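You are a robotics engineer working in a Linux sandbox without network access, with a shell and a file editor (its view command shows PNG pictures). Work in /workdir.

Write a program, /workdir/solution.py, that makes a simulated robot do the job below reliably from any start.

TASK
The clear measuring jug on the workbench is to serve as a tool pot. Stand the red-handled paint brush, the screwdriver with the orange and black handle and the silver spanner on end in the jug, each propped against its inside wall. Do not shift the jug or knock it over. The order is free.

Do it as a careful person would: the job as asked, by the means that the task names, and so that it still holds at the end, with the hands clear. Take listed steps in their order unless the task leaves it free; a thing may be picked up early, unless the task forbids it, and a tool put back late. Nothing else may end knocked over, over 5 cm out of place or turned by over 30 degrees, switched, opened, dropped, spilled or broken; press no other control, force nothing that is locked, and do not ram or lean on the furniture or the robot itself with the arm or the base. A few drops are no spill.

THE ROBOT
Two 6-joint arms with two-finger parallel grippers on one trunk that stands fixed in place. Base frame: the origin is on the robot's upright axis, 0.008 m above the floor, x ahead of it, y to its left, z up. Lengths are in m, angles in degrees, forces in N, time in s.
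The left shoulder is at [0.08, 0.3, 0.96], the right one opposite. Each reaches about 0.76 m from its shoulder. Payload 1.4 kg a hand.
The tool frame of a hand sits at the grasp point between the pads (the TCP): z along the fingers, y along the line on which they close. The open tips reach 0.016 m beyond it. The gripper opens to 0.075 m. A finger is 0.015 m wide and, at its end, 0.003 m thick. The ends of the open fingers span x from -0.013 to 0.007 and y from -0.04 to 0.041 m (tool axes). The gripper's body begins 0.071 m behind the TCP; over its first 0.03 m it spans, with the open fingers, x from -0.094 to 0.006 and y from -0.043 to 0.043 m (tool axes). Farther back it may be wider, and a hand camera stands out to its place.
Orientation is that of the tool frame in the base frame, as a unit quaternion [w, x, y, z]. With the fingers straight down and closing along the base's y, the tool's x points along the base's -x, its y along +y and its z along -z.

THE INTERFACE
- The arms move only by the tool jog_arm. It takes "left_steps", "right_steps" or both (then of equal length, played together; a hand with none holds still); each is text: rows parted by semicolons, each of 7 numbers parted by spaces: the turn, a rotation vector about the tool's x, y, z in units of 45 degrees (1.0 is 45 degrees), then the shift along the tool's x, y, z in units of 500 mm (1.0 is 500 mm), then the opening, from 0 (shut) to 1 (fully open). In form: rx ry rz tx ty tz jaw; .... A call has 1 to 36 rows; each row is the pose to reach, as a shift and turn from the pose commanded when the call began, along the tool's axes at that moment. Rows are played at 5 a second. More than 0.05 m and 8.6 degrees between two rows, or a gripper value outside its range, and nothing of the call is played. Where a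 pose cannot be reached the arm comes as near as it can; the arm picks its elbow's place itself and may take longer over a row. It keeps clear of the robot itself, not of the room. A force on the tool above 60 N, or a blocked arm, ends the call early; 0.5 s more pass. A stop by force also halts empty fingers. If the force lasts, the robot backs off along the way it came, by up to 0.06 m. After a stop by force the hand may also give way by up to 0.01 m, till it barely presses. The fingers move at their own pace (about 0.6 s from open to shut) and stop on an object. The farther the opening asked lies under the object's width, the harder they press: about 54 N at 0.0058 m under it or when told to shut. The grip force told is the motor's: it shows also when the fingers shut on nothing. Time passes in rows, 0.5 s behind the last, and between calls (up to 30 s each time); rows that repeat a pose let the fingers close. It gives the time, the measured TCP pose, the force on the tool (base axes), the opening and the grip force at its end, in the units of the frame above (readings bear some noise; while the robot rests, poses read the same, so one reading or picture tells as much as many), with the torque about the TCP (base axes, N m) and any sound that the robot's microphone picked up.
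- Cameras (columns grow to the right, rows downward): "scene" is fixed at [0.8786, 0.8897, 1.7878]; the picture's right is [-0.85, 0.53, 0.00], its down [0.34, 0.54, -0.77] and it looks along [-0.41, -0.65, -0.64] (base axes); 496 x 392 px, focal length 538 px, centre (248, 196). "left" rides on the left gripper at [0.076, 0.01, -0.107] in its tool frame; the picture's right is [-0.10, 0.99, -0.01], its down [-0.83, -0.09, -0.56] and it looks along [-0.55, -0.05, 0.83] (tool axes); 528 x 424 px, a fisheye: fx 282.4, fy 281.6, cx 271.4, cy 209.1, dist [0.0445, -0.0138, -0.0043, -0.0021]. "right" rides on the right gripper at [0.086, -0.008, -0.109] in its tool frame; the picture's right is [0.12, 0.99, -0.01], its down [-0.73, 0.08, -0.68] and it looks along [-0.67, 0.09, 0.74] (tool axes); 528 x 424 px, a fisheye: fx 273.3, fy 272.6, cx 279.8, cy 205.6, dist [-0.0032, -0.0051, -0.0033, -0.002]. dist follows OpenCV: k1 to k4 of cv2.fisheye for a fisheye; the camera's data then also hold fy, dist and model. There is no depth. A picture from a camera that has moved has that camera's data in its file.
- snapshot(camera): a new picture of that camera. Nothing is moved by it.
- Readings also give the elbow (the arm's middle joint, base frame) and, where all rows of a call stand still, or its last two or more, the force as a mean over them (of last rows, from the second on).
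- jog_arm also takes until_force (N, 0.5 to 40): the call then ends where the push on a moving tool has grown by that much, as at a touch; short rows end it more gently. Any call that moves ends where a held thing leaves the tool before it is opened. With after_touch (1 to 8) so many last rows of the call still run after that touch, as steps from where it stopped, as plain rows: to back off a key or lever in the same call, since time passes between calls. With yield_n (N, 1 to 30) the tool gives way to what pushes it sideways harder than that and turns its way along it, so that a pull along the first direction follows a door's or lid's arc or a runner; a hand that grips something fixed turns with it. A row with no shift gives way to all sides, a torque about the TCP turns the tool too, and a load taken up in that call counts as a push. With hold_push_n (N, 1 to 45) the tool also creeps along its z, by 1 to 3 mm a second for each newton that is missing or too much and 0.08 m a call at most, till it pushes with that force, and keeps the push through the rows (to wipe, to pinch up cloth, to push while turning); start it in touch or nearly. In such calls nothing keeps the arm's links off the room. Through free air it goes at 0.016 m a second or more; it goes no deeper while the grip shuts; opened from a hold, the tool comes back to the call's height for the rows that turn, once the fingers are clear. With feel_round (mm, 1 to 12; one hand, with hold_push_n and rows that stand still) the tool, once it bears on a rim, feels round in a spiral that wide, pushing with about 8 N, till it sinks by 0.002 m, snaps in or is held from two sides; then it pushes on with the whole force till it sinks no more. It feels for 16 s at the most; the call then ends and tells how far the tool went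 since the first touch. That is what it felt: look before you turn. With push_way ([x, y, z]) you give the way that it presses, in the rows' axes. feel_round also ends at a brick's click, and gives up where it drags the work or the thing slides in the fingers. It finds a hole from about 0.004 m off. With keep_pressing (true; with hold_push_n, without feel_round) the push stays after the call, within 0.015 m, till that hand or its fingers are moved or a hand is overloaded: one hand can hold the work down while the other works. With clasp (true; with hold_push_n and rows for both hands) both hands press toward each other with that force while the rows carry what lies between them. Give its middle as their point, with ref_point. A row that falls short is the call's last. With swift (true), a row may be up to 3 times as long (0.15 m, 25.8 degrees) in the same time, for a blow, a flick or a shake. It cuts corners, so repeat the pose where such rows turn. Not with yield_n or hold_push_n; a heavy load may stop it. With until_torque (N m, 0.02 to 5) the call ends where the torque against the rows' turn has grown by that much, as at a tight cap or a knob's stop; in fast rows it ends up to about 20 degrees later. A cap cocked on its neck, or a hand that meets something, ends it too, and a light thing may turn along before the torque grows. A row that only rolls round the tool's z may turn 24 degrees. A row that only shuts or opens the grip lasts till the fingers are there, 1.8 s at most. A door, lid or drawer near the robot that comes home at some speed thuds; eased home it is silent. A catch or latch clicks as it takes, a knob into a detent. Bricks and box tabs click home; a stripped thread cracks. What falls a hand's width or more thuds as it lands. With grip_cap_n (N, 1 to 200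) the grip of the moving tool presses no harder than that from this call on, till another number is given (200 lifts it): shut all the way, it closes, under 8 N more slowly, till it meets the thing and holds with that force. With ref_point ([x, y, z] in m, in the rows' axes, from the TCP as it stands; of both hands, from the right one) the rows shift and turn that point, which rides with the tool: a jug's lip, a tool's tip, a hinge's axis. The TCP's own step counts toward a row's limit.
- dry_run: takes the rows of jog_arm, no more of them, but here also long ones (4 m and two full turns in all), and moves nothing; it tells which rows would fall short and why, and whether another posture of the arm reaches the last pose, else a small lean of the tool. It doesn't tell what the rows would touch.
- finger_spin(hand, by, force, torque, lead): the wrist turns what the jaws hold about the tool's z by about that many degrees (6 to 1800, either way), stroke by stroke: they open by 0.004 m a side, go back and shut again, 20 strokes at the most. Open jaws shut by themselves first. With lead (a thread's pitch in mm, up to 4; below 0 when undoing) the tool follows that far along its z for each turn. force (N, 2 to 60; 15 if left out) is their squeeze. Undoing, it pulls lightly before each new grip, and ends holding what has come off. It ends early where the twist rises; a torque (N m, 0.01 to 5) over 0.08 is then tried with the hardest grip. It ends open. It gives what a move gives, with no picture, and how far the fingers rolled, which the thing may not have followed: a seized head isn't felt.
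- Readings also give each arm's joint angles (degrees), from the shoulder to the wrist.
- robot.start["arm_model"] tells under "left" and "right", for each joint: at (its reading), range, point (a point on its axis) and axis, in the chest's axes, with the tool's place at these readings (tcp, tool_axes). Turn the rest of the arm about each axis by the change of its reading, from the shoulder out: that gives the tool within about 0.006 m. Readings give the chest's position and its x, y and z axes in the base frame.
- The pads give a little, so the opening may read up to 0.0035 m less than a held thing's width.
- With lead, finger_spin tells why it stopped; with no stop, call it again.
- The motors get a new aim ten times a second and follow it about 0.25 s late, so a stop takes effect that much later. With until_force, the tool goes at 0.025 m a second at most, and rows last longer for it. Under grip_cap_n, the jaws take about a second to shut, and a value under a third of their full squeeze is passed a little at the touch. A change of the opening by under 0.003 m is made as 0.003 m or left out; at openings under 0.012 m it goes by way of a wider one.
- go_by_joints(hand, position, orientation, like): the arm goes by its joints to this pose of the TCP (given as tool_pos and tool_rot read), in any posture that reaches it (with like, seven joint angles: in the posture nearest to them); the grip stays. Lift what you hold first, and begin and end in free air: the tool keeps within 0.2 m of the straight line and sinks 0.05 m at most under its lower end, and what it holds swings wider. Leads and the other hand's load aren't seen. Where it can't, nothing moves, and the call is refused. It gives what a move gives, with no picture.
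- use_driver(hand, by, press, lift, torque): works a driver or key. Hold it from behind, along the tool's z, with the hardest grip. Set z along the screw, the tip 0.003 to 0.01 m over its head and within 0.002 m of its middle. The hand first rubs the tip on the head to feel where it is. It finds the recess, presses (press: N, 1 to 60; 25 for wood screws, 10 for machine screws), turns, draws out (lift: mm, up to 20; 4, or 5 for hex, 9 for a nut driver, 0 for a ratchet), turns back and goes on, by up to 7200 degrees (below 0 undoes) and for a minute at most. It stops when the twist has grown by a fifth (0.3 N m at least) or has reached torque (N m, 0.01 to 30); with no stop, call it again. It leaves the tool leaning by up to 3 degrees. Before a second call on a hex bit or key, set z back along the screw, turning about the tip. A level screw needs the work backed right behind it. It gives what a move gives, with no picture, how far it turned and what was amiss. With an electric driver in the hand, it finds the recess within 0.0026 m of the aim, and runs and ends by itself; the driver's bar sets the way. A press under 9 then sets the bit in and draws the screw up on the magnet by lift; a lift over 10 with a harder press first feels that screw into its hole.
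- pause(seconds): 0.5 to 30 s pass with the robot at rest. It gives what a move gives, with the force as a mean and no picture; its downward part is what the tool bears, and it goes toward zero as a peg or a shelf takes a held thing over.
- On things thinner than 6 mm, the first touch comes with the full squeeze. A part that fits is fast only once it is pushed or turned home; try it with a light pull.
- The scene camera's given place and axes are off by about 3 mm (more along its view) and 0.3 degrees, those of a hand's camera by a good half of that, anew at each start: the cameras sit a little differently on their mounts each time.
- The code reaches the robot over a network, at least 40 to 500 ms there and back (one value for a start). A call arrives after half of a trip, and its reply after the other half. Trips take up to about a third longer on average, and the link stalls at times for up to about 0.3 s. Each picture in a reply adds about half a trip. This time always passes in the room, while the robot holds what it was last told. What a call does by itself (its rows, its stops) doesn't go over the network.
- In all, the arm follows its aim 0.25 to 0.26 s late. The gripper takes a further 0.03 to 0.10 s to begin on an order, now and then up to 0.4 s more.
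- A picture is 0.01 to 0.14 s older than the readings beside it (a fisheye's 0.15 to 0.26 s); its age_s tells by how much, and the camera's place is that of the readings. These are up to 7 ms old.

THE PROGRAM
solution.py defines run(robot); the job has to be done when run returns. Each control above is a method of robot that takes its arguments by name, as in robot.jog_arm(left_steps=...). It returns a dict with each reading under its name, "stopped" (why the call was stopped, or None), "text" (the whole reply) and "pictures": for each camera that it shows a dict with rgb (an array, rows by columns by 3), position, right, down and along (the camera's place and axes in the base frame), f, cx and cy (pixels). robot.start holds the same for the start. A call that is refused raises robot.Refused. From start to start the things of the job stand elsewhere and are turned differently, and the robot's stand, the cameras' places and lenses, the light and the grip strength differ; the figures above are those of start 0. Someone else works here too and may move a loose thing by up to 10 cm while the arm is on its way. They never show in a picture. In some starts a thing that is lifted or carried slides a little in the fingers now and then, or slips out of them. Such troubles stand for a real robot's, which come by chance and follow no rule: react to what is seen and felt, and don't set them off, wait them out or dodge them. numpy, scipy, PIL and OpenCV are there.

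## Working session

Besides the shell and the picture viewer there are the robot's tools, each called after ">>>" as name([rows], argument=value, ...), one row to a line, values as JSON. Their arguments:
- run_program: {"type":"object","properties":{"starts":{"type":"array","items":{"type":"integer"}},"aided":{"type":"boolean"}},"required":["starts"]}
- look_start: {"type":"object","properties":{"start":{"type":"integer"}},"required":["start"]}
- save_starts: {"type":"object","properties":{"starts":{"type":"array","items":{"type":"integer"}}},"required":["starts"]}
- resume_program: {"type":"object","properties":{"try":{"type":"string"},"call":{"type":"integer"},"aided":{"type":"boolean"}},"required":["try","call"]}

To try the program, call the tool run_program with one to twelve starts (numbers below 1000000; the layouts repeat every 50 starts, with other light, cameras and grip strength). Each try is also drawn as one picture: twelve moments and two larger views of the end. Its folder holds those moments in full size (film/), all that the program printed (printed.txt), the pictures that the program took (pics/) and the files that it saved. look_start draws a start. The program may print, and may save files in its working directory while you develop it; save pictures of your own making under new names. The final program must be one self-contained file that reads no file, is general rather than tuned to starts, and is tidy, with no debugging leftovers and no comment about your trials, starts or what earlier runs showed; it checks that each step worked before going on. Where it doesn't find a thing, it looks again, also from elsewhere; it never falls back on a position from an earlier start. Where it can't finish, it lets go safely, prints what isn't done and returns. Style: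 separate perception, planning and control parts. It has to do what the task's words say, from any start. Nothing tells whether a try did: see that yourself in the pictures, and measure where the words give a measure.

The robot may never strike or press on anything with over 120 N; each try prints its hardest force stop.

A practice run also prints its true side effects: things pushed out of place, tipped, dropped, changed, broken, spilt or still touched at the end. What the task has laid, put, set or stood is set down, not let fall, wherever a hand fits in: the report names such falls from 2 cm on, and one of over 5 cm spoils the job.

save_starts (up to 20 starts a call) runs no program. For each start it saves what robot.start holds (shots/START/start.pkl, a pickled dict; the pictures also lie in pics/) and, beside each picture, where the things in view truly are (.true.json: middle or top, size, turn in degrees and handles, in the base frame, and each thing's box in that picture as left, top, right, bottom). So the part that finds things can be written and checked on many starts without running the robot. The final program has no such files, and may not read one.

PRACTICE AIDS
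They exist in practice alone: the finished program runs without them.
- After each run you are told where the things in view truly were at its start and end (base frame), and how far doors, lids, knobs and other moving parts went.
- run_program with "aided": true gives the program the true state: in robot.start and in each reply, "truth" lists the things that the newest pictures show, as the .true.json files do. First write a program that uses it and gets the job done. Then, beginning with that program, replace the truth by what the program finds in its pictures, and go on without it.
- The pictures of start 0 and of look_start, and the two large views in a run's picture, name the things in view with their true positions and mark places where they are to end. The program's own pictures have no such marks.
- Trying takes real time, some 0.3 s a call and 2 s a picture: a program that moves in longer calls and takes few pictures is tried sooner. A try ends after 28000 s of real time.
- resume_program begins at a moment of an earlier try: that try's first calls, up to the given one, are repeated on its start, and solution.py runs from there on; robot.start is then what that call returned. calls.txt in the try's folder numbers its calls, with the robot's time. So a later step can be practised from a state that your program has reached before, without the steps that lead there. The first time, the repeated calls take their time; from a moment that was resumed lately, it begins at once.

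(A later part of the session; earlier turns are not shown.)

```bash
cd /workdir && cat parts/60_plan.py parts/70_control.py
```

```text
# =============================================================================
# Planning
# =============================================================================

Take = namedtuple("Take", "grip opening")  # grip: the hand's pose in the tool's frame
Shift = namedtuple("Shift", "grip opening goal")  # lay the tool down elsewhere
Rake = namedtuple("Rake", "grip opening pull")  # draw the tool nearer with the open fingers


class Load(namedtuple("Load", "tool seat")):
    """A held tool and its pose in the hand."""

    @property
    def station(self):
        """The place along the tool where the fingers press on it."""
        return self.seat.local(PADS)[0]

    def fits(self, opening):
        width = 2.0 * self.tool.section(self.station)[0]
        return 0.7 * width - 0.002 < opening < width + 0.009


def lack(values, wanted):
    """Zero where there is enough of a margin, one where none is left, and more beyond."""
    return np.maximum(1.0 - values / wanted, 0.0) ** 2


def grip_pose(tool, station, tilt, squint, flip=0.0):
    """A hand round a lying tool, its lowest fingertip on the bench, in the tool's frame."""
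    R = turn(squint, 0, 0) @ turn(0, 0, flip) @ turn(0, -tilt, 0) @ turn(180.0, 0, 0)
    tips = FINGER_FRONT * np.abs(R[..., 2, 0]) + (tool.section(station)[0] + 0.003) * np.abs(R[..., 2, 1])
    bite = (tips - tool.height) / R[..., 2, 2]
    return Pose(vector(station, 0.0, 0.0), R) @ Pose(vector(0.001, 0.0, bite - FINGER_TIP))


class Scene:
    """What is known of the room."""

    def __init__(self, bench, jug, lying):
        self.bench, self.jug = bench, jug
        self.lying, self.standing = lying, {}  # poses of the tools on the bench and of those in the jug

    def tool_distance(self, points, without=None):
        nearest = np.ones(points.shape[:-1])
        for tool, pose in {**self.lying, **self.standing}.items():
            if tool is not without:
                nearest = np.minimum(nearest, tool.distance(pose, points))
        return nearest

    def distance(self, points, without=None):
        return np.minimum(self.jug.distance(points), self.tool_distance(points, without))


class Planner:
    """Plans the motions of one arm in a scene. All searches minimise sums of lacking margins."""

    HOVER = 0.06
    WORKABLE = 1.0  # the highest cost at which a plan is still taken

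    def __init__(self, calibration, scene):
        self.calibration, self.kinematics, self.scene = calibration, calibration.kinematics, scene
        self.pivot = self.kinematics.points[0]
        self.side = np.sign(self.pivot[1])

    def joint_slack(self, q):
        q = q - self.calibration.values[:6]
        return np.minimum(q - self.kinematics.low, self.kinematics.high - q).min(-1)

    def strain(self, hand):
        q, spare = self.kinematics.solve(hand)
        return lack(self.joint_slack(q), 8.0) + lack(spare - 0.004, 0.012)

    def above(self, hand, height):
        """A hand pose raised, and drawn in as far as the arm's reach demands."""
        hand = hand.shifted(height * UP)
        missing = max(0.003 + 0.15 * height - self.kinematics.solve(hand)[1], 0.0)
        return hand.shifted(1.1 * missing * level(azimuth_of(self.pivot - hand.p)))

    def body(self, q, opening):
        """Centres and radii of balls that fill the hand, the wrist and the forearm."""
        k = self.kinematics
        links, balls = k.links(q), hand_balls(opening, self.calibration.mount)
        forearm = k.points[3] + np.array([[0.0], [0.2], [0.4]]) * (k.points[2] - k.points[3])
        centres = [(links[5] @ k.tool).apply(balls[:, :3]), links[3].apply([k.wrist + [0.065, 0.0, 0.0]]),
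                   links[2].apply(forearm)]
        return np.concatenate(centres, -2), np.r_[balls[:, 3], 0.04, 0.045, 0.04, 0.04]

    def hand_cost(self, hand, opening, without, wanted=0.02):
        """Cost of a hand pose down on the bench."""
        centres, radii = self.body(self.kinematics.inverse(hand), opening)
        bench = self.scene.bench
        return (self.strain(hand) + lack(np.min(self.scene.distance(centres, without) - radii, -1), wanted)
                + lack(np.min((centres[..., 2] - radii)[..., radii > 0.01], -1) - bench.height, 0.025)
                + 0.3 * np.minimum(lack(np.min(bench.room(centres) - radii, -1), 0.015), 1.5))

    def bed_cost(self, tool, pose):
        """Cost of leaving a tool lying in a pose."""
        centres, radii, bench = pose.apply(tool.balls[:, :3]), tool.balls[:, 3], self.scene.bench
        return (lack(np.min(self.scene.distance(centres, tool) - radii, -1), 0.03)
                + 0.5 * lack(np.min(bench.room(centres) - radii, -1), 0.025)
                + lack(bench.inside(pose.apply([tool.balance, 0.0, 0.0])) - 0.03, 0.05)
                + 0.3 * lack(bench.inside(centres).min(-1), 0.04))

    def take_cost(self, tool, pose, tilt, squint):
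        grip = grip_pose(tool, tool.hold, tilt, squint)
        return (self.hand_cost(pose @ grip, self.opening_for(tool, tool.hold), tool)
                + 0.3 * ((tilt - 12.0) / 14.0) ** 4 + 0.3 * (squint / tool.squint) ** 4
                + 0.02 * ((tilt - 12.0) / 14.0) ** 2 + 0.02 * (squint / tool.squint) ** 2)

    @staticmethod
    def opening_for(tool, station):
        return 2.0 * tool.section(station)[0] + 0.028

    def plan_take(self, tool):
        """A grasp near the head from which the tool can be stood up."""
        pose = self.scene.lying[tool]
        x, value = climb(lambda x: -self.take_cost(tool, pose, *x.T), [12.0, 0.0], [10.0, tool.squint], 6, 60)
        return -value, Take(grip_pose(tool, tool.hold, *x), self.opening_for(tool, tool.hold))

    def plan_shift(self, tool):
        """A grasp at the waist, and a place to lay the tool where it can then be taken by its head."""
        pose = self.scene.lying[tool]
        yaw, outward = azimuth_of(pose.R[:, 0]), azimuth_of(pose.p - self.pivot)
        opening = self.opening_for(tool, np.linspace(*tool.waist)).max()

        def unpack(x, flip):
            return (grip_pose(tool, np.clip(x[..., 7], *tool.waist), x[..., 0], x[..., 1], flip),
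                    tool.lying(x[..., 2], x[..., 3], x[..., 4], self.scene.bench.height))

        def cost(x, flip):
            grip, goal = unpack(x, flip)
            return (self.hand_cost(pose @ grip, opening, tool) + self.hand_cost(goal @ grip, opening, tool)
                    + self.bed_cost(tool, goal) + 1.5 * self.take_cost(tool, goal, x[:, 5], x[:, 6])
                    + 0.2 * (x[:, 0] / 45.0) ** 4 + 0.1 * (x[:, 1] / tool.squint) ** 4
                    + 2.0 * np.sum((goal.p - pose.p) ** 2, 1) + 0.03 * ((x[:, 7] - tool.balance) / 0.04) ** 2)

        plans = []
        for flip in (0.0, 180.0):
            if abs(wrap(yaw + flip - outward)) > 50.0:
                for heading in (outward - 85.0, outward + 85.0):
                    start = [15.0, 0.0, *(self.pivot + 0.47 * level(outward))[:2], heading, 12.0, 0.0, tool.balance]
                    x, value = climb(lambda x: -cost(x, flip), start, [15, 5, 0.04, 0.05, 20, 6, 4, 0.025], 12, 120)
                    grip, goal = unpack(x, flip)
                    plans.append((-value, Shift(grip, opening, goal)))
        return min(plans, key=lambda plan: plan[0])

    def plan_rake(self, tool):
        """A place behind the tool for both open fingers, or for one, and the pull that brings it toward the arm."""
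        pose, opening = self.scene.lying[tool], 0.07
        away = 90.0 * np.sign(pose.R[:, 1] @ (pose.p - self.pivot))
        inward = -pose.R @ level(away)
        needed = np.clip(np.linalg.norm((pose.p - self.pivot)[:2]) - 0.48, 0.04, 0.2)

        def grip(x, roll):
            tip = [0.0, -np.sign(roll) * (opening / 2 + 0.003), FINGER_TIP] if roll else [FINGER_FRONT, 0.0, FINGER_TIP]
            spot = vector(x[..., 0], np.sign(away) * x[..., 1], -tool.height)
            return Pose(spot, hand_axes(away, x[..., 2], roll)) @ Pose(np.negative(tip))

        def cost(x, roll):
            hand, pull = pose @ grip(x, roll), x[:, 3:] * inward
            return (self.hand_cost(hand, opening, None, 0.008) + lack(x[:, 1], 0.015)
                    + np.max([self.hand_cost(hand.shifted(share * pull), opening, tool)
                              + self.bed_cost(tool, pose.shifted(share * pull)) for share in (0.4, 0.7, 1.0)], 0)
                    + 0.2 * ((x[:, 0] - tool.balance) / (0.004 if roll else 0.02)) ** 2 + 0.15 * bool(roll)
                    + 10.0 * x[:, 1] ** 2 + 0.4 * (x[:, 3] / needed - 1.0) ** 2 + lack(x[:, 3] - 0.02, 0.02))

        plans = []
        for roll in (0.0, -90.0, 90.0):
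            x, value = climb(lambda x: -cost(x, roll), [tool.balance, 0.04, 35.0, needed], [0.005, 0.01, 10.0, 0.03])
            plans.append((-value, Rake(grip(x, roll), opening, (x[3] + 0.008) * inward)))
        return min(plans, key=lambda plan: plan[0])

    def plan_rest(self, load):
        """A free place on the bench to lay a held tool down."""
        tool = load.tool
        grip, opening = grip_pose(tool, load.station, 12.0, 0.0), self.opening_for(tool, load.station)

        def cost(x):
            goal = tool.lying(*x.T, self.scene.bench.height)
            return self.hand_cost(goal @ grip, opening, None) + self.bed_cost(tool, goal)

        starts = [[*(self.pivot + 0.45 * level(0.0))[:2], yaw] for yaw in range(0, 360, 30)]
        x = climb(lambda x: -cost(x), starts, [0.05, 0.06, 20.0])[0]
        return Shift(grip, opening, tool.lying(*x, self.scene.bench.height))

    def plan_stand(self, load):
        """Nine tool poses from above the jug's mouth down to its floor, and four over to its wall."""
        tool, jug, grip = load.tool, self.scene.jug, load.seat.inverse()
        width, thick = tool.section(tool.foot - Jug.HEIGHT)
        held = 2.0 * tool.section(load.station)[0]
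        down, over = np.linspace(0.0, 1.0, 9)[:, None], np.linspace(0.25, 1.0, 4)[:, None]

        def path(x):
            foot, gate, slant = (vector(x[:, k, None], x[:, k + 1, None], z)
                                 for k, z in ((0, Jug.FLOOR), (2, Jug.HEIGHT), (4, 1.0)))
            sector, facing = x[:, 6:7], x[:, 7:8]
            rise = unit((1.0 - down) * unit(slant) + down * unit(gate - foot))
            depth = down * np.linalg.norm(gate - foot, axis=-1, keepdims=True) - (1.0 - down) * 0.045
            bulk = thick + (width - thick) * np.abs(np.sin(np.radians(facing - sector)))[..., None]
            rest = Jug.HEIGHT * UP + (Jug.radius(Jug.HEIGHT) - Jug.WALL - 0.007 - bulk) * level(sector)
            return tool.standing(jug.base + np.hstack([gate - depth * rise, np.repeat(foot, len(over), 1)]),
                                 np.hstack([rise, gate + over * (rest - gate) - foot]), facing)

        def gaps(centres, radii):
            return np.min([jug.distance(centres) - radii, self.scene.tool_distance(centres) - radii], -1)

        def terms(x):
            """What must be met, and what is wished for."""
            poses = path(x)
            hands = poses @ grip
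            wall, neighbours = gaps(poses.apply(tool.balls[:, :3]), tool.balls[:, 3])
            hand_wall, hand_neighbours = np.min(
                [gaps(*self.body(self.kinematics.inverse(hand), opening)).min(-1)
                 for hand, opening in ((hands[:, 6::2], held), (self.withdrawal(hands[:, -1:]), held + 0.02))], 0)
            rise = -poses.R[:, -1, :, 0]
            lean, skew = (np.degrees(np.arcsin(np.sum(rise * level(x[:, 6] + a), 1))) for a in (0.0, 90.0))
            needs = [self.strain(hands).max(1), lack(wall[:, :4].min(1), 0.022), lack(wall[:, :9].min(1), 0.014),
                     lack(wall.min(1), 0.006), lack(hand_wall, 0.016), lack(neighbours.min(1) + 0.005, 0.007),
                     0.5 * lack(hand_neighbours, 0.016)]
            wishes = [0.3 * lack(neighbours[:, :5].min(1), 0.02), 0.3 * lack(neighbours.min(1), 0.012),
                      0.6 * lack(lean - 4.0, 10.0), 0.1 * (skew / 5.0) ** 2, 0.3 * np.sum(x[:, 4:6] ** 2, 1),
                      0.5 * (1.0 - np.cos(np.radians(x[:, 6] - tool.sector))),
                      0.02 * lack(self.side * wrap(180.0 - x[:, 7]), 10.0),
                      0.1 * tool.flat * (np.sin(np.radians(x[:, 7] - x[:, 6])) / 0.4) ** 2]
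            return needs, wishes

        def score(x):
            return -sum(map(sum, terms(x)))

        home, x, value = azimuth_of(self.pivot - jug.base), None, -np.inf
        for sector in tool.sector + np.array([0.0, -45.0, 45.0, -90.0, 90.0, -150.0, 150.0]):
            if value < -0.35:
                side, slant = 0.02 * level(sector)[:2], 0.1 * level(home)[:2]
                starts = [[*side, *side, *slant, sector, home + swing] for swing in range(-40, 41, 20)]
                fit = climb(score, starts, [0.01, 0.01, 0.01, 0.01, 0.12, 0.12, 15.0, 15.0], 16, 100)
                x, value = max((x, value), fit, key=lambda fit: fit[1])
        note("stand", tool.name, x.round(3), *(np.ravel(t).round(2) for t in terms(x[None])))
        return float(np.max(terms(x[None])[0])), path(x[None])[0]

    @staticmethod
    def withdrawal(hand):
        """Hand poses that draw the open fingers back from a standing tool."""
        back = np.array([0.0, 0.02, 0.04, 0.07])[:, None]
        return (hand @ Pose(-back * UP)).shifted(0.3 * back * UP)

    def plan_view(self, target, wide, azimuth, elevation, distance):
        """A hand pose whose camera looks at a target from about that side, its picture's width along wide."""
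        mount = self.calibration.mount
        free_middle = (np.degrees(np.arctan2(mount.R[0, 2], mount.R[2, 2])) + 10.0) / 2

        def hand(x):
            a, e, d, roll = np.moveaxis(x, -1, 0)
            sight = -unit(level(a) + np.tan(np.radians(e))[..., None] * UP)
            narrow = unit(np.cross(wide, sight))
            R = np.stack([narrow, np.cross(sight, narrow), sight], -1) @ turn(0, 0, roll) @ turn(0, -free_middle, 0)
            return Pose(target - d[..., None] * sight, R) @ Pose(-mount.p)

        def cost(x):
            return (3.0 * self.hand_cost(hand(x), 0.0, None, 0.07) + np.sin(np.radians(x[:, 3])) ** 2
                    + 0.1 * np.sum(((x[:, :3] - [azimuth, elevation, distance]) / [20.0, 10.0, 0.04]) ** 2, 1))

        starts = [[azimuth, elevation, distance, roll] for roll in (0.0, 180.0)]
        return hand(climb(lambda x: -cost(x), starts, [20.0, 10.0, 0.03, 30.0], 7, 80)[0])

    def plan_watch(self, azimuth=138.0, elevation=25.0):
        """A pose at the arm's own side from which its camera sees the jug and the room above it."""
        return self.plan_view(self.scene.jug.mouth + 0.01 * UP, UP, azimuth * self.side, elevation, 0.33)

    def plan_route(self, start, goal, opening, load, other):
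        """The least room along a way through the air, and its hand poses; other holds the balls of the other arm."""
        shares = np.linspace(0.0, 1.0, 25)[:, None]
        q0, q1 = self.kinematics.inverse(start), self.kinematics.inverse(goal)
        bench, (others, other_radii) = self.scene.bench, (part[other[1] >= 0.02] for part in other)
        others, other_radii = np.vstack([others, other[0][:1]]), np.r_[other_radii + 0.02, 0.04]
        farthest = max(np.linalg.norm((pose.p - self.pivot)[:2]) for pose in (start, goal))

        def joints(x):
            return (q0 + shares * (q1 - q0) + np.sin(np.pi * shares) * x[..., None, :6]
                    + np.sin(2 * np.pi * shares) * x[..., None, 6:])

        def terms(x):
            q = joints(x)[:, :-1]
            hands, (centres, radii), astray = self.kinematics.forward(q), self.body(q, opening), 0.0
            if load:
                carried = (hands @ load.seat).apply(load.tool.balls[::-2, :3])
                centres, radii = np.concatenate([centres, carried], -2), np.r_[radii, load.tool.balls[::-2, 3]]
                astray = 0.1 * lack(bench.inside(carried.mean(-2)), 0.07)
            apart = np.linalg.norm(centres[..., ::4, None, :] - others, axis=-1) - other_radii
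            fixed = np.min([self.scene.distance(centres), centres[..., 2] - bench.height - 0.01,
                            bench.room(centres) + 0.01, np.max(centres[..., ::2] - ARM_PLATE, -1)], 0)
            room = np.min([np.min(fixed - radii, -1), apart.min((-1, -2)), 0.008 * self.joint_slack(q)], 0)
            leaving = ramp(np.linalg.norm(hands.p - start.p, axis=-1), 0.06, 0.01)
            room += leaving * np.maximum(0.012 - room[:, :1], 0.0)
            beyond = np.linalg.norm((hands.p - self.pivot)[..., :2], axis=-1) - farthest
            return room[:, 1:].min(1), np.mean(lack(room, 0.05) + astray + lack(0.04 - beyond, 0.04), 1)

        def cost(x):
            least, crowding = terms(x)
            return 3.0 * lack(least, 0.025) + crowding + 0.1 * np.sum((x / 30.0) ** 2, 1)

        x = np.zeros(12)
        if cost(x[None])[0] > 0.03:
            x = climb(lambda x: -cost(x), x, np.repeat([12.0, 5.0], 6), 12, 50)[0]
        note("route", x.round(), terms(x[None]))
        return float(terms(x[None])[0][0]), self.kinematics.forward(joints(x)[1:])


# =============================================================================
# Control: the arms
# =============================================================================

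class Setback(Exception):
    """A step did not work."""


class Arm:
    """Moves one arm through true poses, keeps track of what it was told, and takes its camera's pictures."""

    BRISK, STEADY, GENTLE = (0.04, 7.5), (0.022, 5.0), (0.008, 2.0)  # the longest shift and turn in one row

    def __init__(self, robot, side):
        start = robot.start
        self.robot, self.side = robot, side
        self._read(start)
        self.aim, self.jaw = self.reading, self.opening
        chest = Pose(start["chest position"], np.transpose(start["chest axes"]))
        self.kinematics = Kinematics(start["arm_model"][side], chest)
        self.calibration = Calibration(self.kinematics, self.reading.inverse() @ camera_pose(start["pictures"][side]))
        self.wood = np.zeros(3, np.float32)

    def _read(self, reply):
        w, *xyz = reply[f"{self.side}_tool_rot"]
        self.reading = Pose(reply[f"{self.side}_tool_pos"], Rotation.from_quat([*xyz, w]).as_matrix())
        self.opening = reply[f"{self.side}_grip_width"]

    @property
    def pose(self):
        return self.calibration.true_pose(self.reading)

    def look(self):
        view = View(self.robot.snapshot(camera=self.side)["pictures"][self.side], self.calibration, self.opening)
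        view.colour -= self.wood
        return view

    def _play(self, aims, **options):
        for first in range(0, len(aims), 36):
            batch = aims[first:first + 36]
            steps = [self.aim.inverse() @ aim for aim in batch]
            jaw = np.clip(self.jaw / FULL_OPENING, 0.0, 1.0)
            rows = [" ".join(f"{v:.6f}" for v in (*rotvec_of(step.R) / 45.0, *step.p / 0.5, jaw)) for step in steps]
            try:
                reply = self.robot.jog_arm(**{f"{self.side}_steps": ";".join(rows)}, **options)
            except self.robot.Refused as refusal:
                raise Setback(f"a move was refused ({refusal})") from None
            self._read(reply)
            short = any("out of reach" in key for key in reply)
            note(self.side, len(batch), self.pose.p, "lag", (1000 * (batch[-1].p - self.reading.p)).round(1), "F", reply[self.side + "_ft_force"], "w", self.opening, reply["stopped"] or "", *[v for k, v in reply.items() if "reach" in k or "sound" in k])
            self.aim = self.reading if short or reply["stopped"] else batch[-1]
            if reply["stopped"]:
                raise Setback(f"the {self.side} arm was stopped ({reply['stopped']})")

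    def follow(self, poses, pace, **options):
        """Go through poses at an even pace."""
        marks = [self.aim] + [self.calibration.reading_for(pose) for pose in poses]
        rows = np.cumsum([0.0] + [np.max(a.gap(b) / pace) + 1e-6 for a, b in zip(marks, marks[1:])])
        places = np.interp(np.linspace(0.0, rows[-1], int(rows[-1]) + 2)[1:-1], rows, np.arange(len(rows)))
        self._play([marks[int(k)].toward(marks[int(k) + 1], k % 1.0) for k in places] + 2 * marks[-1:], **options)

    def swing(self, goal):
        """Go to a pose with all joints turning evenly."""
        k = self.kinematics
        self.follow(k.forward(np.linspace(k.inverse(self.pose), k.inverse(goal), 13)[1:]), self.BRISK)

    def correct(self, goal, share=1.0):
        """Add what is missing to the command, since the soft joints come to rest short of it."""
        k = self.kinematics
        aim = k.forward(k.inverse(self.aim) + share * (k.inverse(goal) - k.inverse(self.pose)))
        self.follow([self.calibration.true_pose(aim)], self.GENTLE)

    def settle(self, goal, within=0.002):
        for _ in range(4):
            if np.all(self.pose.gap(goal) < (within, 400.0 * within)):
                return
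            self.correct(goal, 0.85)

    def touch_down(self, goal):
        """Sink in small steps till the hand stops following, not far below the goal; then ease off."""
        self.settle(goal.shifted(0.010 * UP))
        heights = []
        for step in [0.005] + 12 * [0.003]:
            self._play([self.aim.shifted(-step * UP)])
            heights.append(self.pose.p[2])
            if len(heights) > 3 and heights[-3] - heights[-1] < 0.0015:
                self._play([self.aim.shifted(0.004 * UP)])
                break
            if heights[-1] < goal.p[2] - 0.014:
                break
        note("touch", (1000 * (np.array(heights) - goal.p[2])).round(1), "off", (1000 * goal.local(self.pose.p)).round(1))

    def set_jaw(self, opening):
        self.jaw = opening
        self._play(3 * [self.aim])
```

```bash
cd /workdir && cat parts/20_models.py parts/40_find.py
```

```text
# =============================================================================
# Shapes of the hand, the tools and the jug
# =============================================================================

FULL_OPENING = 0.075
FINGER_SECTIONS = np.array([  # hand z, back edge in hand x, thickness
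    [0.016, -0.006, 0.003], [0.0, -0.020, 0.004], [-0.020, -0.040, 0.009],
    [-0.040, -0.066, 0.019], [-0.052, -0.094, 0.024], [-0.072, -0.094, 0.024]])
FINGER_FRONT, FINGER_TIP = 0.007, 0.016
PADS = np.array([0.0, 0.0, 0.008])  # about where the fingers press on a tool
ARM_PLATE = np.array([0.20, 0.92])  # the plate that bears the arms lies behind this x and below this z
RED, ORANGE, DARK, STEEL = range(4)


def hand_balls(opening, mount):
    """Balls (x, y, z, radius) that fill the fingers, the gripper's body and the camera."""
    balls = []
    for z in (0.013, 0.005, -0.005, -0.016, -0.028, -0.042, -0.058):
        back, thick = (np.interp(-z, -FINGER_SECTIONS[:, 0], FINGER_SECTIONS[:, k]) for k in (1, 2))
        radius = max(thick / 2, 0.003)
        for x in np.linspace(FINGER_FRONT - radius, back + radius, 2 + int(-back / 0.022)):
            balls += [(x, side * (opening + thick) / 2, z, radius) for side in (-1, 1)]
    balls += [(x, y, -0.081, 0.013) for x in np.linspace(-0.083, -0.005, 4) for y in (-0.033, 0.0, 0.033)]
    balls += [(-0.044, 0.0, z, 0.032) for z in (-0.11, -0.14, -0.17)]
    balls += [(-0.078, 0.0, -0.1, 0.022), (0.01, 0.0, -0.124, 0.008), (0.04, 0.0, -0.124, 0.008)]
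    return np.array(balls + [(*mount.apply([0.0, 0.0, -0.012]), 0.02)])


class Tool:
    """A tool's shape. Its x runs from the head (held) to the foot, y across its width, z through its thickness."""

    def __init__(self, name, profile, bands, holes, hold, waist, balance, squint, sector):
        self.name = name
        self.profile = 0.001 * np.array(profile, float).T  # place along the tool, half width, half thickness
        self.hold, self.waist = hold, waist  # where it is held to be stood up, and the stretch for shifting it
        self.balance = balance  # its centre of mass
        self.squint = squint  # how far the fingers may lean across it in a grasp
        self.sector = sector  # the side of the jug that is kept for it
        self.head, self.foot = self.profile[0, [0, -1]]
        self.height = self.profile[2].max()
        self.flat = self.profile[1].max() > 2.0 * self.height
        self.stations = np.arange(self.head - 0.0075, self.foot + 0.009, 0.003)
        self.width, self.thickness = self.section(self.stations)
        self.solid = (self.stations > self.head) & (self.stations < self.foot)
        starts, hues = np.transpose(bands)
        self.hues = hues.astype(int)[np.maximum(np.searchsorted(0.001 * starts, self.stations) - 1, 0)]
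        places = np.linspace(self.head + self.profile[2, 0], self.foot - self.profile[2, -1], 22)
        self.balls = np.unique([(s, side * (w - h), 0.0, h) for s, w, h in zip(places, *self.section(places))
                                for side in ((-1, 0, 1) if self.flat else (0,))], axis=0)
        self.strokes = self._trace(0.001 * starts[1:], holes)

    def _trace(self, seams, holes):
        """Short strokes along the outline, the seams and the holes; their ends are stations and shares of the width."""
        lengths = np.r_[0.0, np.cumsum(np.hypot(*np.diff(self.profile[:2]) * [[1.0], [2.5]]))]
        stations = np.interp(np.linspace(0.0, lengths[-1], 50), lengths, self.profile[0])
        lines = [np.c_[stations, np.full(50, side)] for side in (-1.0, 1.0)]
        for station in (self.head, *seams, self.foot):
            shares = np.linspace(-0.8, 0.8, 2 + min(int(self.section(station)[0] / 0.0015), 10))
            lines.append(np.c_[np.full_like(shares, station), shares])
        for station, radius, span in holes:
            rim = 0.001 * (vector(station, 0.0, 0.0) - radius * level(np.linspace(-span / 2, span / 2, span // 18 + 1)))
            lines.append(np.c_[rim[:, 0], rim[:, 1] / self.section(rim[:, 0])[0]])
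        return np.concatenate([np.stack([line[:-1], line[1:]], 1) for line in lines])

    def outline(self, poses, eye):
        """For a batch of poses: the ends of the strokes in the room, on the side that faces an eye."""
        station, share = self.strokes.reshape(-1, 2).T
        width, thick = self.section(station)
        sight = np.einsum("ni,nij->nj", eye - poses.p, poses.R)
        angle = np.arctan2(sight[:, 2:] / thick, sight[:, 1:2] / width) + np.arcsin(share)
        return poses.apply(vector(station, width * np.cos(angle), thick * np.sin(angle))).reshape(len(angle), -1, 2, 3)

    def section(self, station):
        """Half width and half thickness at places along the tool."""
        return np.interp(station, *self.profile[[0, 1]]), np.interp(station, *self.profile[[0, 2]])

    def foot_at(self, pose):
        return pose.apply([self.foot, 0.0, 0.0])

    def distance(self, pose, points):
        s, y, z = np.moveaxis(pose.local(points), -1, 0)
        width, thick = self.section(s)
        beside = np.sqrt(np.maximum(np.abs(y) - width + thick, 0.0) ** 2 + z * z) - thick
        beyond = np.maximum(np.maximum(s - self.foot, self.head - s), 0.0)
        return np.where(beyond > 0.0, np.sqrt(np.maximum(beside, 0.0) ** 2 + beyond ** 2), beside)

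    def lying(self, x, y, yaw, bench):
        return Pose(vector(x, y, bench + self.height), turn(0, 0, yaw))

    def standing(self, foot, rise, facing):
        """The pose with its foot at a point, its head in a direction from there, and its top face to an azimuth."""
        rise = unit(rise)
        across = unit(np.cross(rise, level(facing)))
        return Pose(foot + self.foot * rise, np.stack(np.broadcast_arrays(-rise, across, np.cross(across, rise)), -1))


SCREWDRIVER = Tool(
    "screwdriver",
    [(-102, 9, 9), (-100, 12, 12), (-97, 14.7, 14.5), (-91, 16.5, 15), (-62, 16.4, 15.5), (-45, 15.8, 15),
     (-32, 14.2, 14), (-22, 12.5, 12.5), (-13, 12.2, 12.2), (-4, 13, 13), (0, 11.7, 11.7), (2.5, 8, 8), (3.5, 2.7, 2.7),
     (102, 2.5, 2.5)],
    [(-102, ORANGE), (-83.5, DARK), (-22, ORANGE), (3, STEEL), (90, DARK)], [],
    hold=-0.074, waist=(-0.075, -0.05), balance=-0.045, squint=20.0, sector=0.0)
BRUSH = Tool(
    "paint brush",
    [(-110, 4, 3), (-107, 8.7, 5), (-102, 12.2, 6.5), (-93, 14.2, 8), (-78, 15.1, 8.5), (-63, 13.9, 8), (-43, 10.8, 8),
     (-30, 9.5, 7.5), (-19, 11.1, 7.5), (-9, 15.7, 7.5), (1, 20.1, 7.5), (11, 22.8, 7.5), (20, 24.5, 7.5),
     (57, 25.2, 7.5), (110, 25.5, 6)],
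    [(-110, RED), (20, STEEL), (57, DARK)], [],
    hold=-0.078, waist=(-0.08, -0.032), balance=0.010, squint=10.0, sector=-120.0)
SPANNER = Tool(
    "spanner",
    [(-86.5, 3.3, 4.5), (-84, 7.5, 4.5), (-80.5, 10, 4.5), (-76.5, 10.7, 4.5), (-72, 9.5, 4.5), (-67, 6.8, 3),
     (-50, 5.8, 2.5), (-10, 6.1, 2.5), (48, 7.7, 2.5), (61, 9.7, 3), (66, 13.3, 3), (73, 15, 3), (80, 13.3, 3),
     (86, 8, 3)],
    [(-86.5, STEEL)], [(-76.3, 7.2, 360), (74.7, 6.5, 180)],
    hold=-0.073, waist=(-0.045, 0.045), balance=0.003, squint=6.0, sector=120.0)
TOOLS = (SCREWDRIVER, BRUSH, SPANNER)


class Jug:
    """A tapering pot with a handle and, opposite, a spout; base is the middle of its underside."""

    HEIGHT, FLOOR, WALL = 0.145, 0.006, 0.003
    HANDLE = np.array([(0.064, 0.135), (0.074, 0.135), (0.084, 0.133), (0.093, 0.127)]
                      + [(0.096, z) for z in np.arange(0.116, 0.03, -0.01)])  # radius and height along it

    def __init__(self, base, handle=None):
        self.base = np.array(base, float)
        self.floor, self.mouth = self.base + self.FLOOR * UP, self.base + self.HEIGHT * UP
        self.handle = handle  # azimuth of the handle; None stands for anywhere

    @staticmethod
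    def radius(height):
        """Outer radius at a height above the base."""
        return 0.0485 + 0.07 * height

    def distance(self, points):
        """Distance from the wall, the handle and the spout."""
        x, y, z = np.moveaxis(Pose(self.base, turn(0, 0, self.handle or 0.0)).local(points), -1, 0)
        r = np.sqrt(x * x + y * y)
        low = np.minimum(z, self.HEIGHT - self.WALL / 2)
        wall = np.sqrt((r - self.radius(low) + self.WALL / 2) ** 2 + (z - low) ** 2) - self.WALL / 2
        if self.handle is None:
            x, y = r, 0.0
        handle = np.sqrt((x - np.clip(x, 0.068, 0.092)) ** 2 + y * y + np.maximum(z - 0.129, 0.0) ** 2) - 0.011
        spout = np.sqrt((x + 0.064) ** 2 + y * y + (z - 0.137) ** 2) - 0.009
        return np.minimum(wall, np.minimum(handle, spout))


# =============================================================================
# Perception: the bench and the tools
# =============================================================================

def hues_of(colour):
    """How red, orange, dark and steel-grey colours are that are given relative to the bench's wood."""
    bright, red, yellow = np.moveaxis(colour, -1, 0)
    warmth = red + yellow
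    return np.stack([ramp(red - 0.5 * yellow, 0.15, 0.55),
                     ramp(warmth, 0.08, 0.40) * ramp(red, 0.05, 0.22) * ramp(red - yellow, 0.75, 0.50),
                     ramp(bright, -0.15, -0.80) * ramp(warmth, 0.10, -0.10),
                     ramp(warmth, 0.05, -0.35)], -1)


def tool_evidence(tool, poses, view):
    """For a batch of poses: how well each station stands out in its own colour, and whether it is in view."""
    spine = poses.apply(vector(tool.stations, 0.0, 0.0))
    across = unit(np.cross(poses.R[:, :, 0], poses.p - view.pose.p))
    share = np.einsum("ni,nij->nj", across, poses.R)
    half = np.hypot(share[:, 1:2] * tool.width, share[:, 2:] * tool.thickness)
    offsets = np.maximum(half[..., None] + [-0.0045, -0.002, 0.002, 0.005], 0.0)[:, :, None] * [[-1.0], [1.0]]
    values, seen = view.sample(view.hues, spine[:, :, None, None] + offsets[..., None] * across[:, None, None, None])
    values = np.take_along_axis(values, tool.hues[None, :, None, None, None], -1)[..., 0]
    contrast = values[..., :2].mean((2, 3)) - values[..., 2:].mean(3).max(2)
    return np.where(tool.solid, contrast, -np.maximum(contrast, 0.0)), seen.all((2, 3))


def likeness(tool, poses, views):
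    """For a batch of poses: the tool's contrast, as a mean over its colours that needs all of them."""
    groups = (tool.hues[:, None] == np.unique(tool.hues)).astype(float)
    total = count = 0.0
    for view in views:
        contrast, seen = tool_evidence(tool, poses, view)
        total, count = total + (contrast * seen) @ groups, count + seen @ groups
    merit, weight = np.arcsinh(5.0 * total / np.maximum(count, 1.0)), count / groups.sum(0)
    return np.sinh(np.mean(merit * weight, 1) / np.maximum(weight.mean(1), 0.4)) / 5.0


def crispness(tool, poses, view):
    return view.crispness(tool.outline(poses, view.pose.p))


class BenchMap:
    """The bench top as seen from above, put together from several views."""

    CELL = 0.0025

    def __init__(self, views, height, low=(0.22, -0.66), high=(0.86, 0.66)):
        self.views, self.height, self.low = views, height, np.array(low)
        x, y = np.meshgrid(*(np.arange(a, b, self.CELL) for a, b in zip(low, high)), indexing="ij")
        self.points = np.dstack([x, y, np.full_like(x, height)])
        layers = []
        for view in views:
            colour, seen = view.sample(view.colour, self.points)
            seen &= unit(view.pose.p - self.points)[..., 2] > 0.4
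            layers.append(np.where(seen[..., None], colour, np.inf))
        self.layers = np.array(layers)
        self.count = np.isfinite(self.layers[..., 0]).sum(0)
        self.colour = self.quantile(self.layers, 0.5)

    def quantile(self, layers, share):
        rank = np.round(share * np.maximum(self.count - 1, 0)).astype(int)
        return np.nan_to_num(np.take_along_axis(np.sort(layers, 0), rank[None, ..., None], 0)[0], posinf=0.0)

    def guesses(self, tool):
        """Places and yaws at which the map looks most like the tool."""
        hues = cv2.GaussianBlur(hues_of(self.colour), (0, 0), 1.0)
        margin = int(0.15 / self.CELL)
        rows, cols = self.count.shape
        padded = np.pad(np.moveaxis(hues, -1, 0), ((0, 0), (margin, margin), (margin, margin)))

        def at(hue, offset):
            i, j = margin + np.round(offset[:2] / self.CELL).astype(int)
            return padded[hue, i:i + rows, j:j + cols]

        best, yaws = np.full((rows, cols), -np.inf), np.zeros((rows, cols))
        for yaw in np.arange(0.0, 360.0, 4.0):
            along, across, parts = level(yaw), level(yaw + 90.0), {}
            for k in np.flatnonzero(tool.solid)[1::3]:
                middle, side, hue = tool.stations[k] * along, (tool.width[k] + 0.007) * across, tool.hues[k]
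                parts.setdefault(hue, []).append(
                    at(hue, middle) - np.maximum(at(hue, middle + side), at(hue, middle - side)))
            total = sum(np.arcsinh(5.0 * sum(part) / len(part)) for part in parts.values())
            yaws[total > best] = yaw
            best = np.maximum(best, total)
        peaks = np.nonzero(best == ndimage.maximum_filter(best, 15))
        top = tuple(index[np.argsort(-best[peaks])[:4]] for index in peaks)
        return np.c_[self.points[top][:, :2], yaws[top]]


def find_lying(tool, views, bench, expected=None):
    """The pose in which a tool most likely lies on the bench, and how well its colours and edges fit there."""
    bounds = {} if expected is None else {"low": expected.p[:2] - 0.25, "high": expected.p[:2] + 0.25}
    guesses = [tool.lying(*guess, bench) for guess in BenchMap(views, bench + tool.height, **bounds).guesses(tool)]
    fits = []
    for guess in guesses + ([expected] if expected else []):
        shown = [tool_evidence(tool, guess[None], view)[1].mean() for view in views]
        sharp = [unit(view.pose.p - guess.p)[2] / np.linalg.norm(view.pose.p - guess.p) for view in views]
        best_views = [views[k] for k in np.argsort(-np.multiply(shown, sharp))[:3]]
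        x = climb(lambda x: likeness(tool, nudged(guess, x), best_views), np.zeros(3), [0.004, 0.004, 2.0], 6, 40)[0]
        for flip in (0.0, 180.0) if len(set(tool.hues)) == 1 else (0.0,):
            fits.append(sharpen(tool, nudged(guess, x + [0.0, 0.0, flip]), best_views, 0.024, 0.001))
    pose, value = max(fits, key=lambda fit: fit[1])
    note("find", tool.name, pose.p, azimuth_of(pose.R[:, 0]).round(1), np.round([b for a, b in fits], 2))
    keep("fit", tool.name, pose.p, pose.R, value, [v.call for v in views])
    return pose, value


def nudged(pose, x):
    """A lying tool's pose moved along it, across it and round the upright."""
    return pose @ Pose(vector(x[..., 0], x[..., 1], 0.0), turn(0, 0, x[..., 2]))


def sharpen(tool, rough, views, along, across):
    """Fit a lying tool's edges within about so far along and across a rough pose. Gives the pose and its score."""
    def score(x):
        return np.mean([crispness(tool, nudged(rough, x), view) for view in views], 0)

    starts = [[a, b, 0.0] for a in np.linspace(-along, along, 25) for b in np.linspace(-across, across, 9)]
    x, value = climb(score, starts, [0.002, 0.001, 0.8], 6, 40)
    return nudged(rough, x), value + 0.5 * likeness(tool, nudged(rough, x[None]), views)[0]


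def find_held(tool, seat, own, other=None):
    """The tool's pose between the fingers, where it may have slid and swung, and how well its edges fit there.

    own is a view from the hand that holds it, other one from the other hand, whose calibration may differ a little.
    """
    def seats(x):
        return Pose(x[..., :3] + PADS, turn(0.0, x[..., 3], x[..., 4])) @ seat.shifted(-PADS)

    def score(x):
        value = crispness(tool, own.hand @ seats(x), own)
        if other:
            value = value + 0.7 * crispness(tool, (own.hand @ seats(x)).shifted(x[:, 5:] @ other.pose.R[:, :2].T), other)
        return value - 0.01 * np.sum(np.hypot(x / [0.008, 0.002, 0.004, 12.0, 2.0, 0.003, 0.003], 0.5) - 0.5, 1)

    starts = [[slide, 0.0, depth, swing, 0.0, 0.0, 0.0] for slide in np.linspace(-0.024, 0.024, 17)
              for depth in (-0.004, 0.0, 0.004) for swing in range(-44, 45, 2)]
    spread = [0.002, 0.0007, 0.002, 2.0, 0.7, 0.003, 0.003]
    x, value = max((climb(score, start, spread, 10, 120) for start in (starts, np.zeros(7))), key=lambda fit: fit[1])
    note("held", tool.name, (x * [1000, 1000, 1000, 1, 1, 1000, 1000]).round(1), round(value, 2), crispness(tool, own.hand @ seats(x[None]), own))
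    keep("fit", tool.name, (own.hand @ seats(x)).p, (own.hand @ seats(x)).R, value, [v.call for v in (own, other) if v])
    return seats(x), value


def find_standing(tool, jug, views, expected=None):
    """The pose in which a tool most likely stands in the jug, and how well its colours and edges fit there."""
    def poses(x):
        foot = jug.floor + vector(x[..., 0], x[..., 1], x[..., 5])
        return tool.standing(foot, jug.mouth + vector(x[..., 2], x[..., 3], 0.0) - foot, x[..., 4])

    def score(x):
        beyond = np.maximum(np.hypot(x[:, [0, 2]], x[:, [1, 3]]) - [0.047, 0.058], 0.0)
        return (np.mean([crispness(tool, poses(x), view) for view in views], 0) + 0.5 * likeness(tool, poses(x), views)
                - 0.01 * np.sum((np.c_[beyond, x[:, 5]] / 0.005) ** 2, 1))

    feet = [(x, y) for x in np.linspace(-0.045, 0.045, 11) for y in np.linspace(-0.045, 0.045, 11)
            if np.hypot(x, y) < 0.048]
    starts = np.array([[*foot, *(0.055 - tool.height) * level(a)[:2], a, 0.0] for a in range(0, 360, 6) for foot in feet])
    sides = sorted(((side, score(side)) for side in np.split(starts, 12)), key=lambda side: -side[1].max())
    groups = [side[np.argsort(-values)[:8]] for side, values in sides[:4]]
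    if expected is not None:
        foot = tool.foot_at(expected) - jug.floor
        gate = foot + (Jug.HEIGHT - Jug.FLOOR) * expected.R[:, 0] / expected.R[2, 0]
        groups.append([*foot[:2], *gate[:2], azimuth_of(expected.R[:, 2]), 0.0])
    fits = [climb(score, group, [0.005, 0.005, 0.004, 0.004, 25.0, 0.003], 10, 90) for group in groups]
    x, value = max(fits, key=lambda fit: fit[1])
    note("standing", tool.name, x.round(3), np.round([b for a, b in fits], 2))
    keep("fit", tool.name, poses(x).p, poses(x).R, value, [v.call for v in views])
    return poses(x), value


def wood_colour(views, bench):
    """The commonest colour at the bench's height, as one camera shows it."""
    chart = BenchMap(views, bench)
    colours = chart.colour[chart.count >= 3]
    colours = colours[colours[:, 1:].sum(1) > np.quantile(colours[:, 1:].sum(1), 0.35)]
    mode = np.median(colours, 0)
    for _ in range(8):
        mode = np.median(colours[np.linalg.norm(colours[:, 1:] - mode[1:], axis=1) < 0.07], 0)
    return mode


class Bench:
    """The bench top's height, its outline and the clutter on it."""

    CLUTTER_HEIGHT = 0.045

    def __init__(self, views, height, known):
        """known gives the distance of points from the things that do not count as clutter."""
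        chart = BenchMap(views, height)
        self.height, self.low = height, chart.low
        wood = (chart.quantile(chart.layers[..., 1:].sum(-1, keepdims=True), 0.3)[..., 0] > -0.09) & (chart.count > 1)
        patches = ndimage.label(ndimage.binary_opening(wood, np.ones((9, 9))))[0]
        sizes = np.bincount(patches.ravel(), minlength=2)
        wide = (patches > 0) & (sizes[patches] > 0.25 * sizes[1:].max()) | (known(chart.points) < -0.014)
        top = np.zeros(wood.shape, np.uint8)
        cv2.fillConvexPoly(top, cv2.convexHull(np.argwhere(wide)[:, ::-1].astype(np.int32)), 1)
        self._inside = chart.CELL * (ndimage.distance_transform_edt(top) - ndimage.distance_transform_edt(1 - top))
        odd = np.abs(ndimage.gaussian_filter(chart.colour[..., 1:].sum(-1), 1.0) + 0.01) > 0.125
        clutter = odd & (self._inside > 0.03) & (known(chart.points) > 0.0)
        self._room = chart.CELL * (ndimage.distance_transform_edt(~clutter) - ndimage.distance_transform_edt(clutter))

    def _look_up(self, table, points):
        cells = np.clip((points[..., :2] - self.low) / BenchMap.CELL + 0.5, 0, np.array(table.shape) - 1).astype(int)
        return table[cells[..., 0], cells[..., 1]]

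    def inside(self, points):
        """How far points lie within the top's outline."""
        return self._look_up(self._inside, points)

    def room(self, points):
        """Distance from the clutter."""
        above = np.maximum(points[..., 2] - self.height - self.CLUTTER_HEIGHT, 0.0)
        beside = self._look_up(self._room, points)
        return np.where(above > 0.0, np.sqrt(np.maximum(beside, 0.0) ** 2 + above ** 2), beside)
```

```bash
cd /workdir && cat tl.py; cat devwrap.py; awk '$1>=125 && $1<=160' runs/012_start2/notes.txt; echo ----; awk '$1>=147 && $1<=215' runs/012_start19/notes.txt
```

```text
# tl.py glob [v]: compact timeline of a run
from show import *
import re
def frame(R):
    T={}
    for n,kw,o in R.L[:[k[0] for k in R.K if k[1]=="cal"][-1]+1]:
        for t in o.get('truth',[]): T[t['name']]=t
    F=[k for k in R.K if k[1]=='fit'][:3]
    a=np.array([T[NAME[k[2]]]['centre'] for k in F]);b=np.array([k[3] for k in F]);ca,cb=a.mean(0),b.mean(0)
    z=((b-cb)[:,0]+1j*(b-cb)[:,1])@((a-ca)[:,0]-1j*(a-ca)[:,1]);Q=turn(0,0,np.degrees(np.angle(z)))
    return Pose(cb-Q@ca,Q),T
def true_axis(R,F,i,name):
    t=R.truth(i,name)
    if t is None: return None
    c=F.apply(t['centre']);return c,unit(c-F.apply(t['handles'][0])) if name!='spanner' else F.R@unit(level(t['yaw'])*np.cos(np.radians(t['tilt']))-UP*np.sin(np.radians(t['tilt'])))
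if __name__=='__main__':
  for run in sorted(glob.glob('runs/'+sys.argv[1]),key=lambda r:int(r.split('start')[1])):
    R=Run(run);print('==',run);ev=[];aided='truth' in R.L[0][2]
    pat=sys.argv[2] if len(sys.argv)>2 else 'held|SETBACK|stopped|thud'
    for l in open(run+'/notes.txt'):
        m=re.match(r'\[(\d+)\] (.*)',l)
        if m and re.search(pat,l): ev.append((int(m[1]),re.sub(' +',' ',m[2])[:150]))
    if aided:
        F,T=frame(R);j=T['measuring jug']
        for i in range(len(R.L)):
            t=R.truth(i,'measuring jug')
            if t and (np.abs(np.subtract(t['centre'],j['centre'])).max()>.0015 or t['tilt']!=j['tilt']): ev.append((i,'JUG %s tilt %d'%((1000*np.subtract(t['centre'],j['centre'])).round(),t['tilt'])));j=t
        for k in R.K:
            if k[1]=='release':
                t=R.truth(k[0],k[2])
                if t: ev.append((k[0],'release %s foot over floor %.0f, centre err %s'%(k[2],1000*(t['foot_top_z'][0]-j['foot_top_z'][0]-.007),(1000*(k[3]-F.apply(t['centre']))).round())))
    for i,s in sorted(ev,key=lambda e:e[0]): print(i,s)


_run = run


def run(robot):
    import pickle, time, io, contextlib, traceback
    log = [("start", {}, robot.start)]

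    class Recorder:
        start, Refused = robot.start, robot.Refused

        def __getattr__(self, name):
            def call(**kw):
                out = getattr(robot, name)(**kw)
                log.append((name, kw, out))
                return out
            return call
    notes = open("notes.txt", "w")
    np.set_printoptions(precision=4, suppress=True, linewidth=200)
    globals()["note"] = lambda *a: print("[%d]" % (len(log) - 1), *a, file=notes, flush=True)
    kept = []
    globals()["keep"] = lambda *a: kept.append((len(log) - 1, *a))
    _look = Arm.look

    def look(self):
        view = _look(self)
        view.call = self.call = len(log) - 1
        return view
    Arm.look = look
    t = time.process_time()
    try:
        _run(Recorder())
    finally:
        note("cpu", time.process_time() - t)
        pickle.dump(log, open("log.pkl", "wb"))
        pickle.dump(kept, open("kept.pkl", "wb"))
----
```

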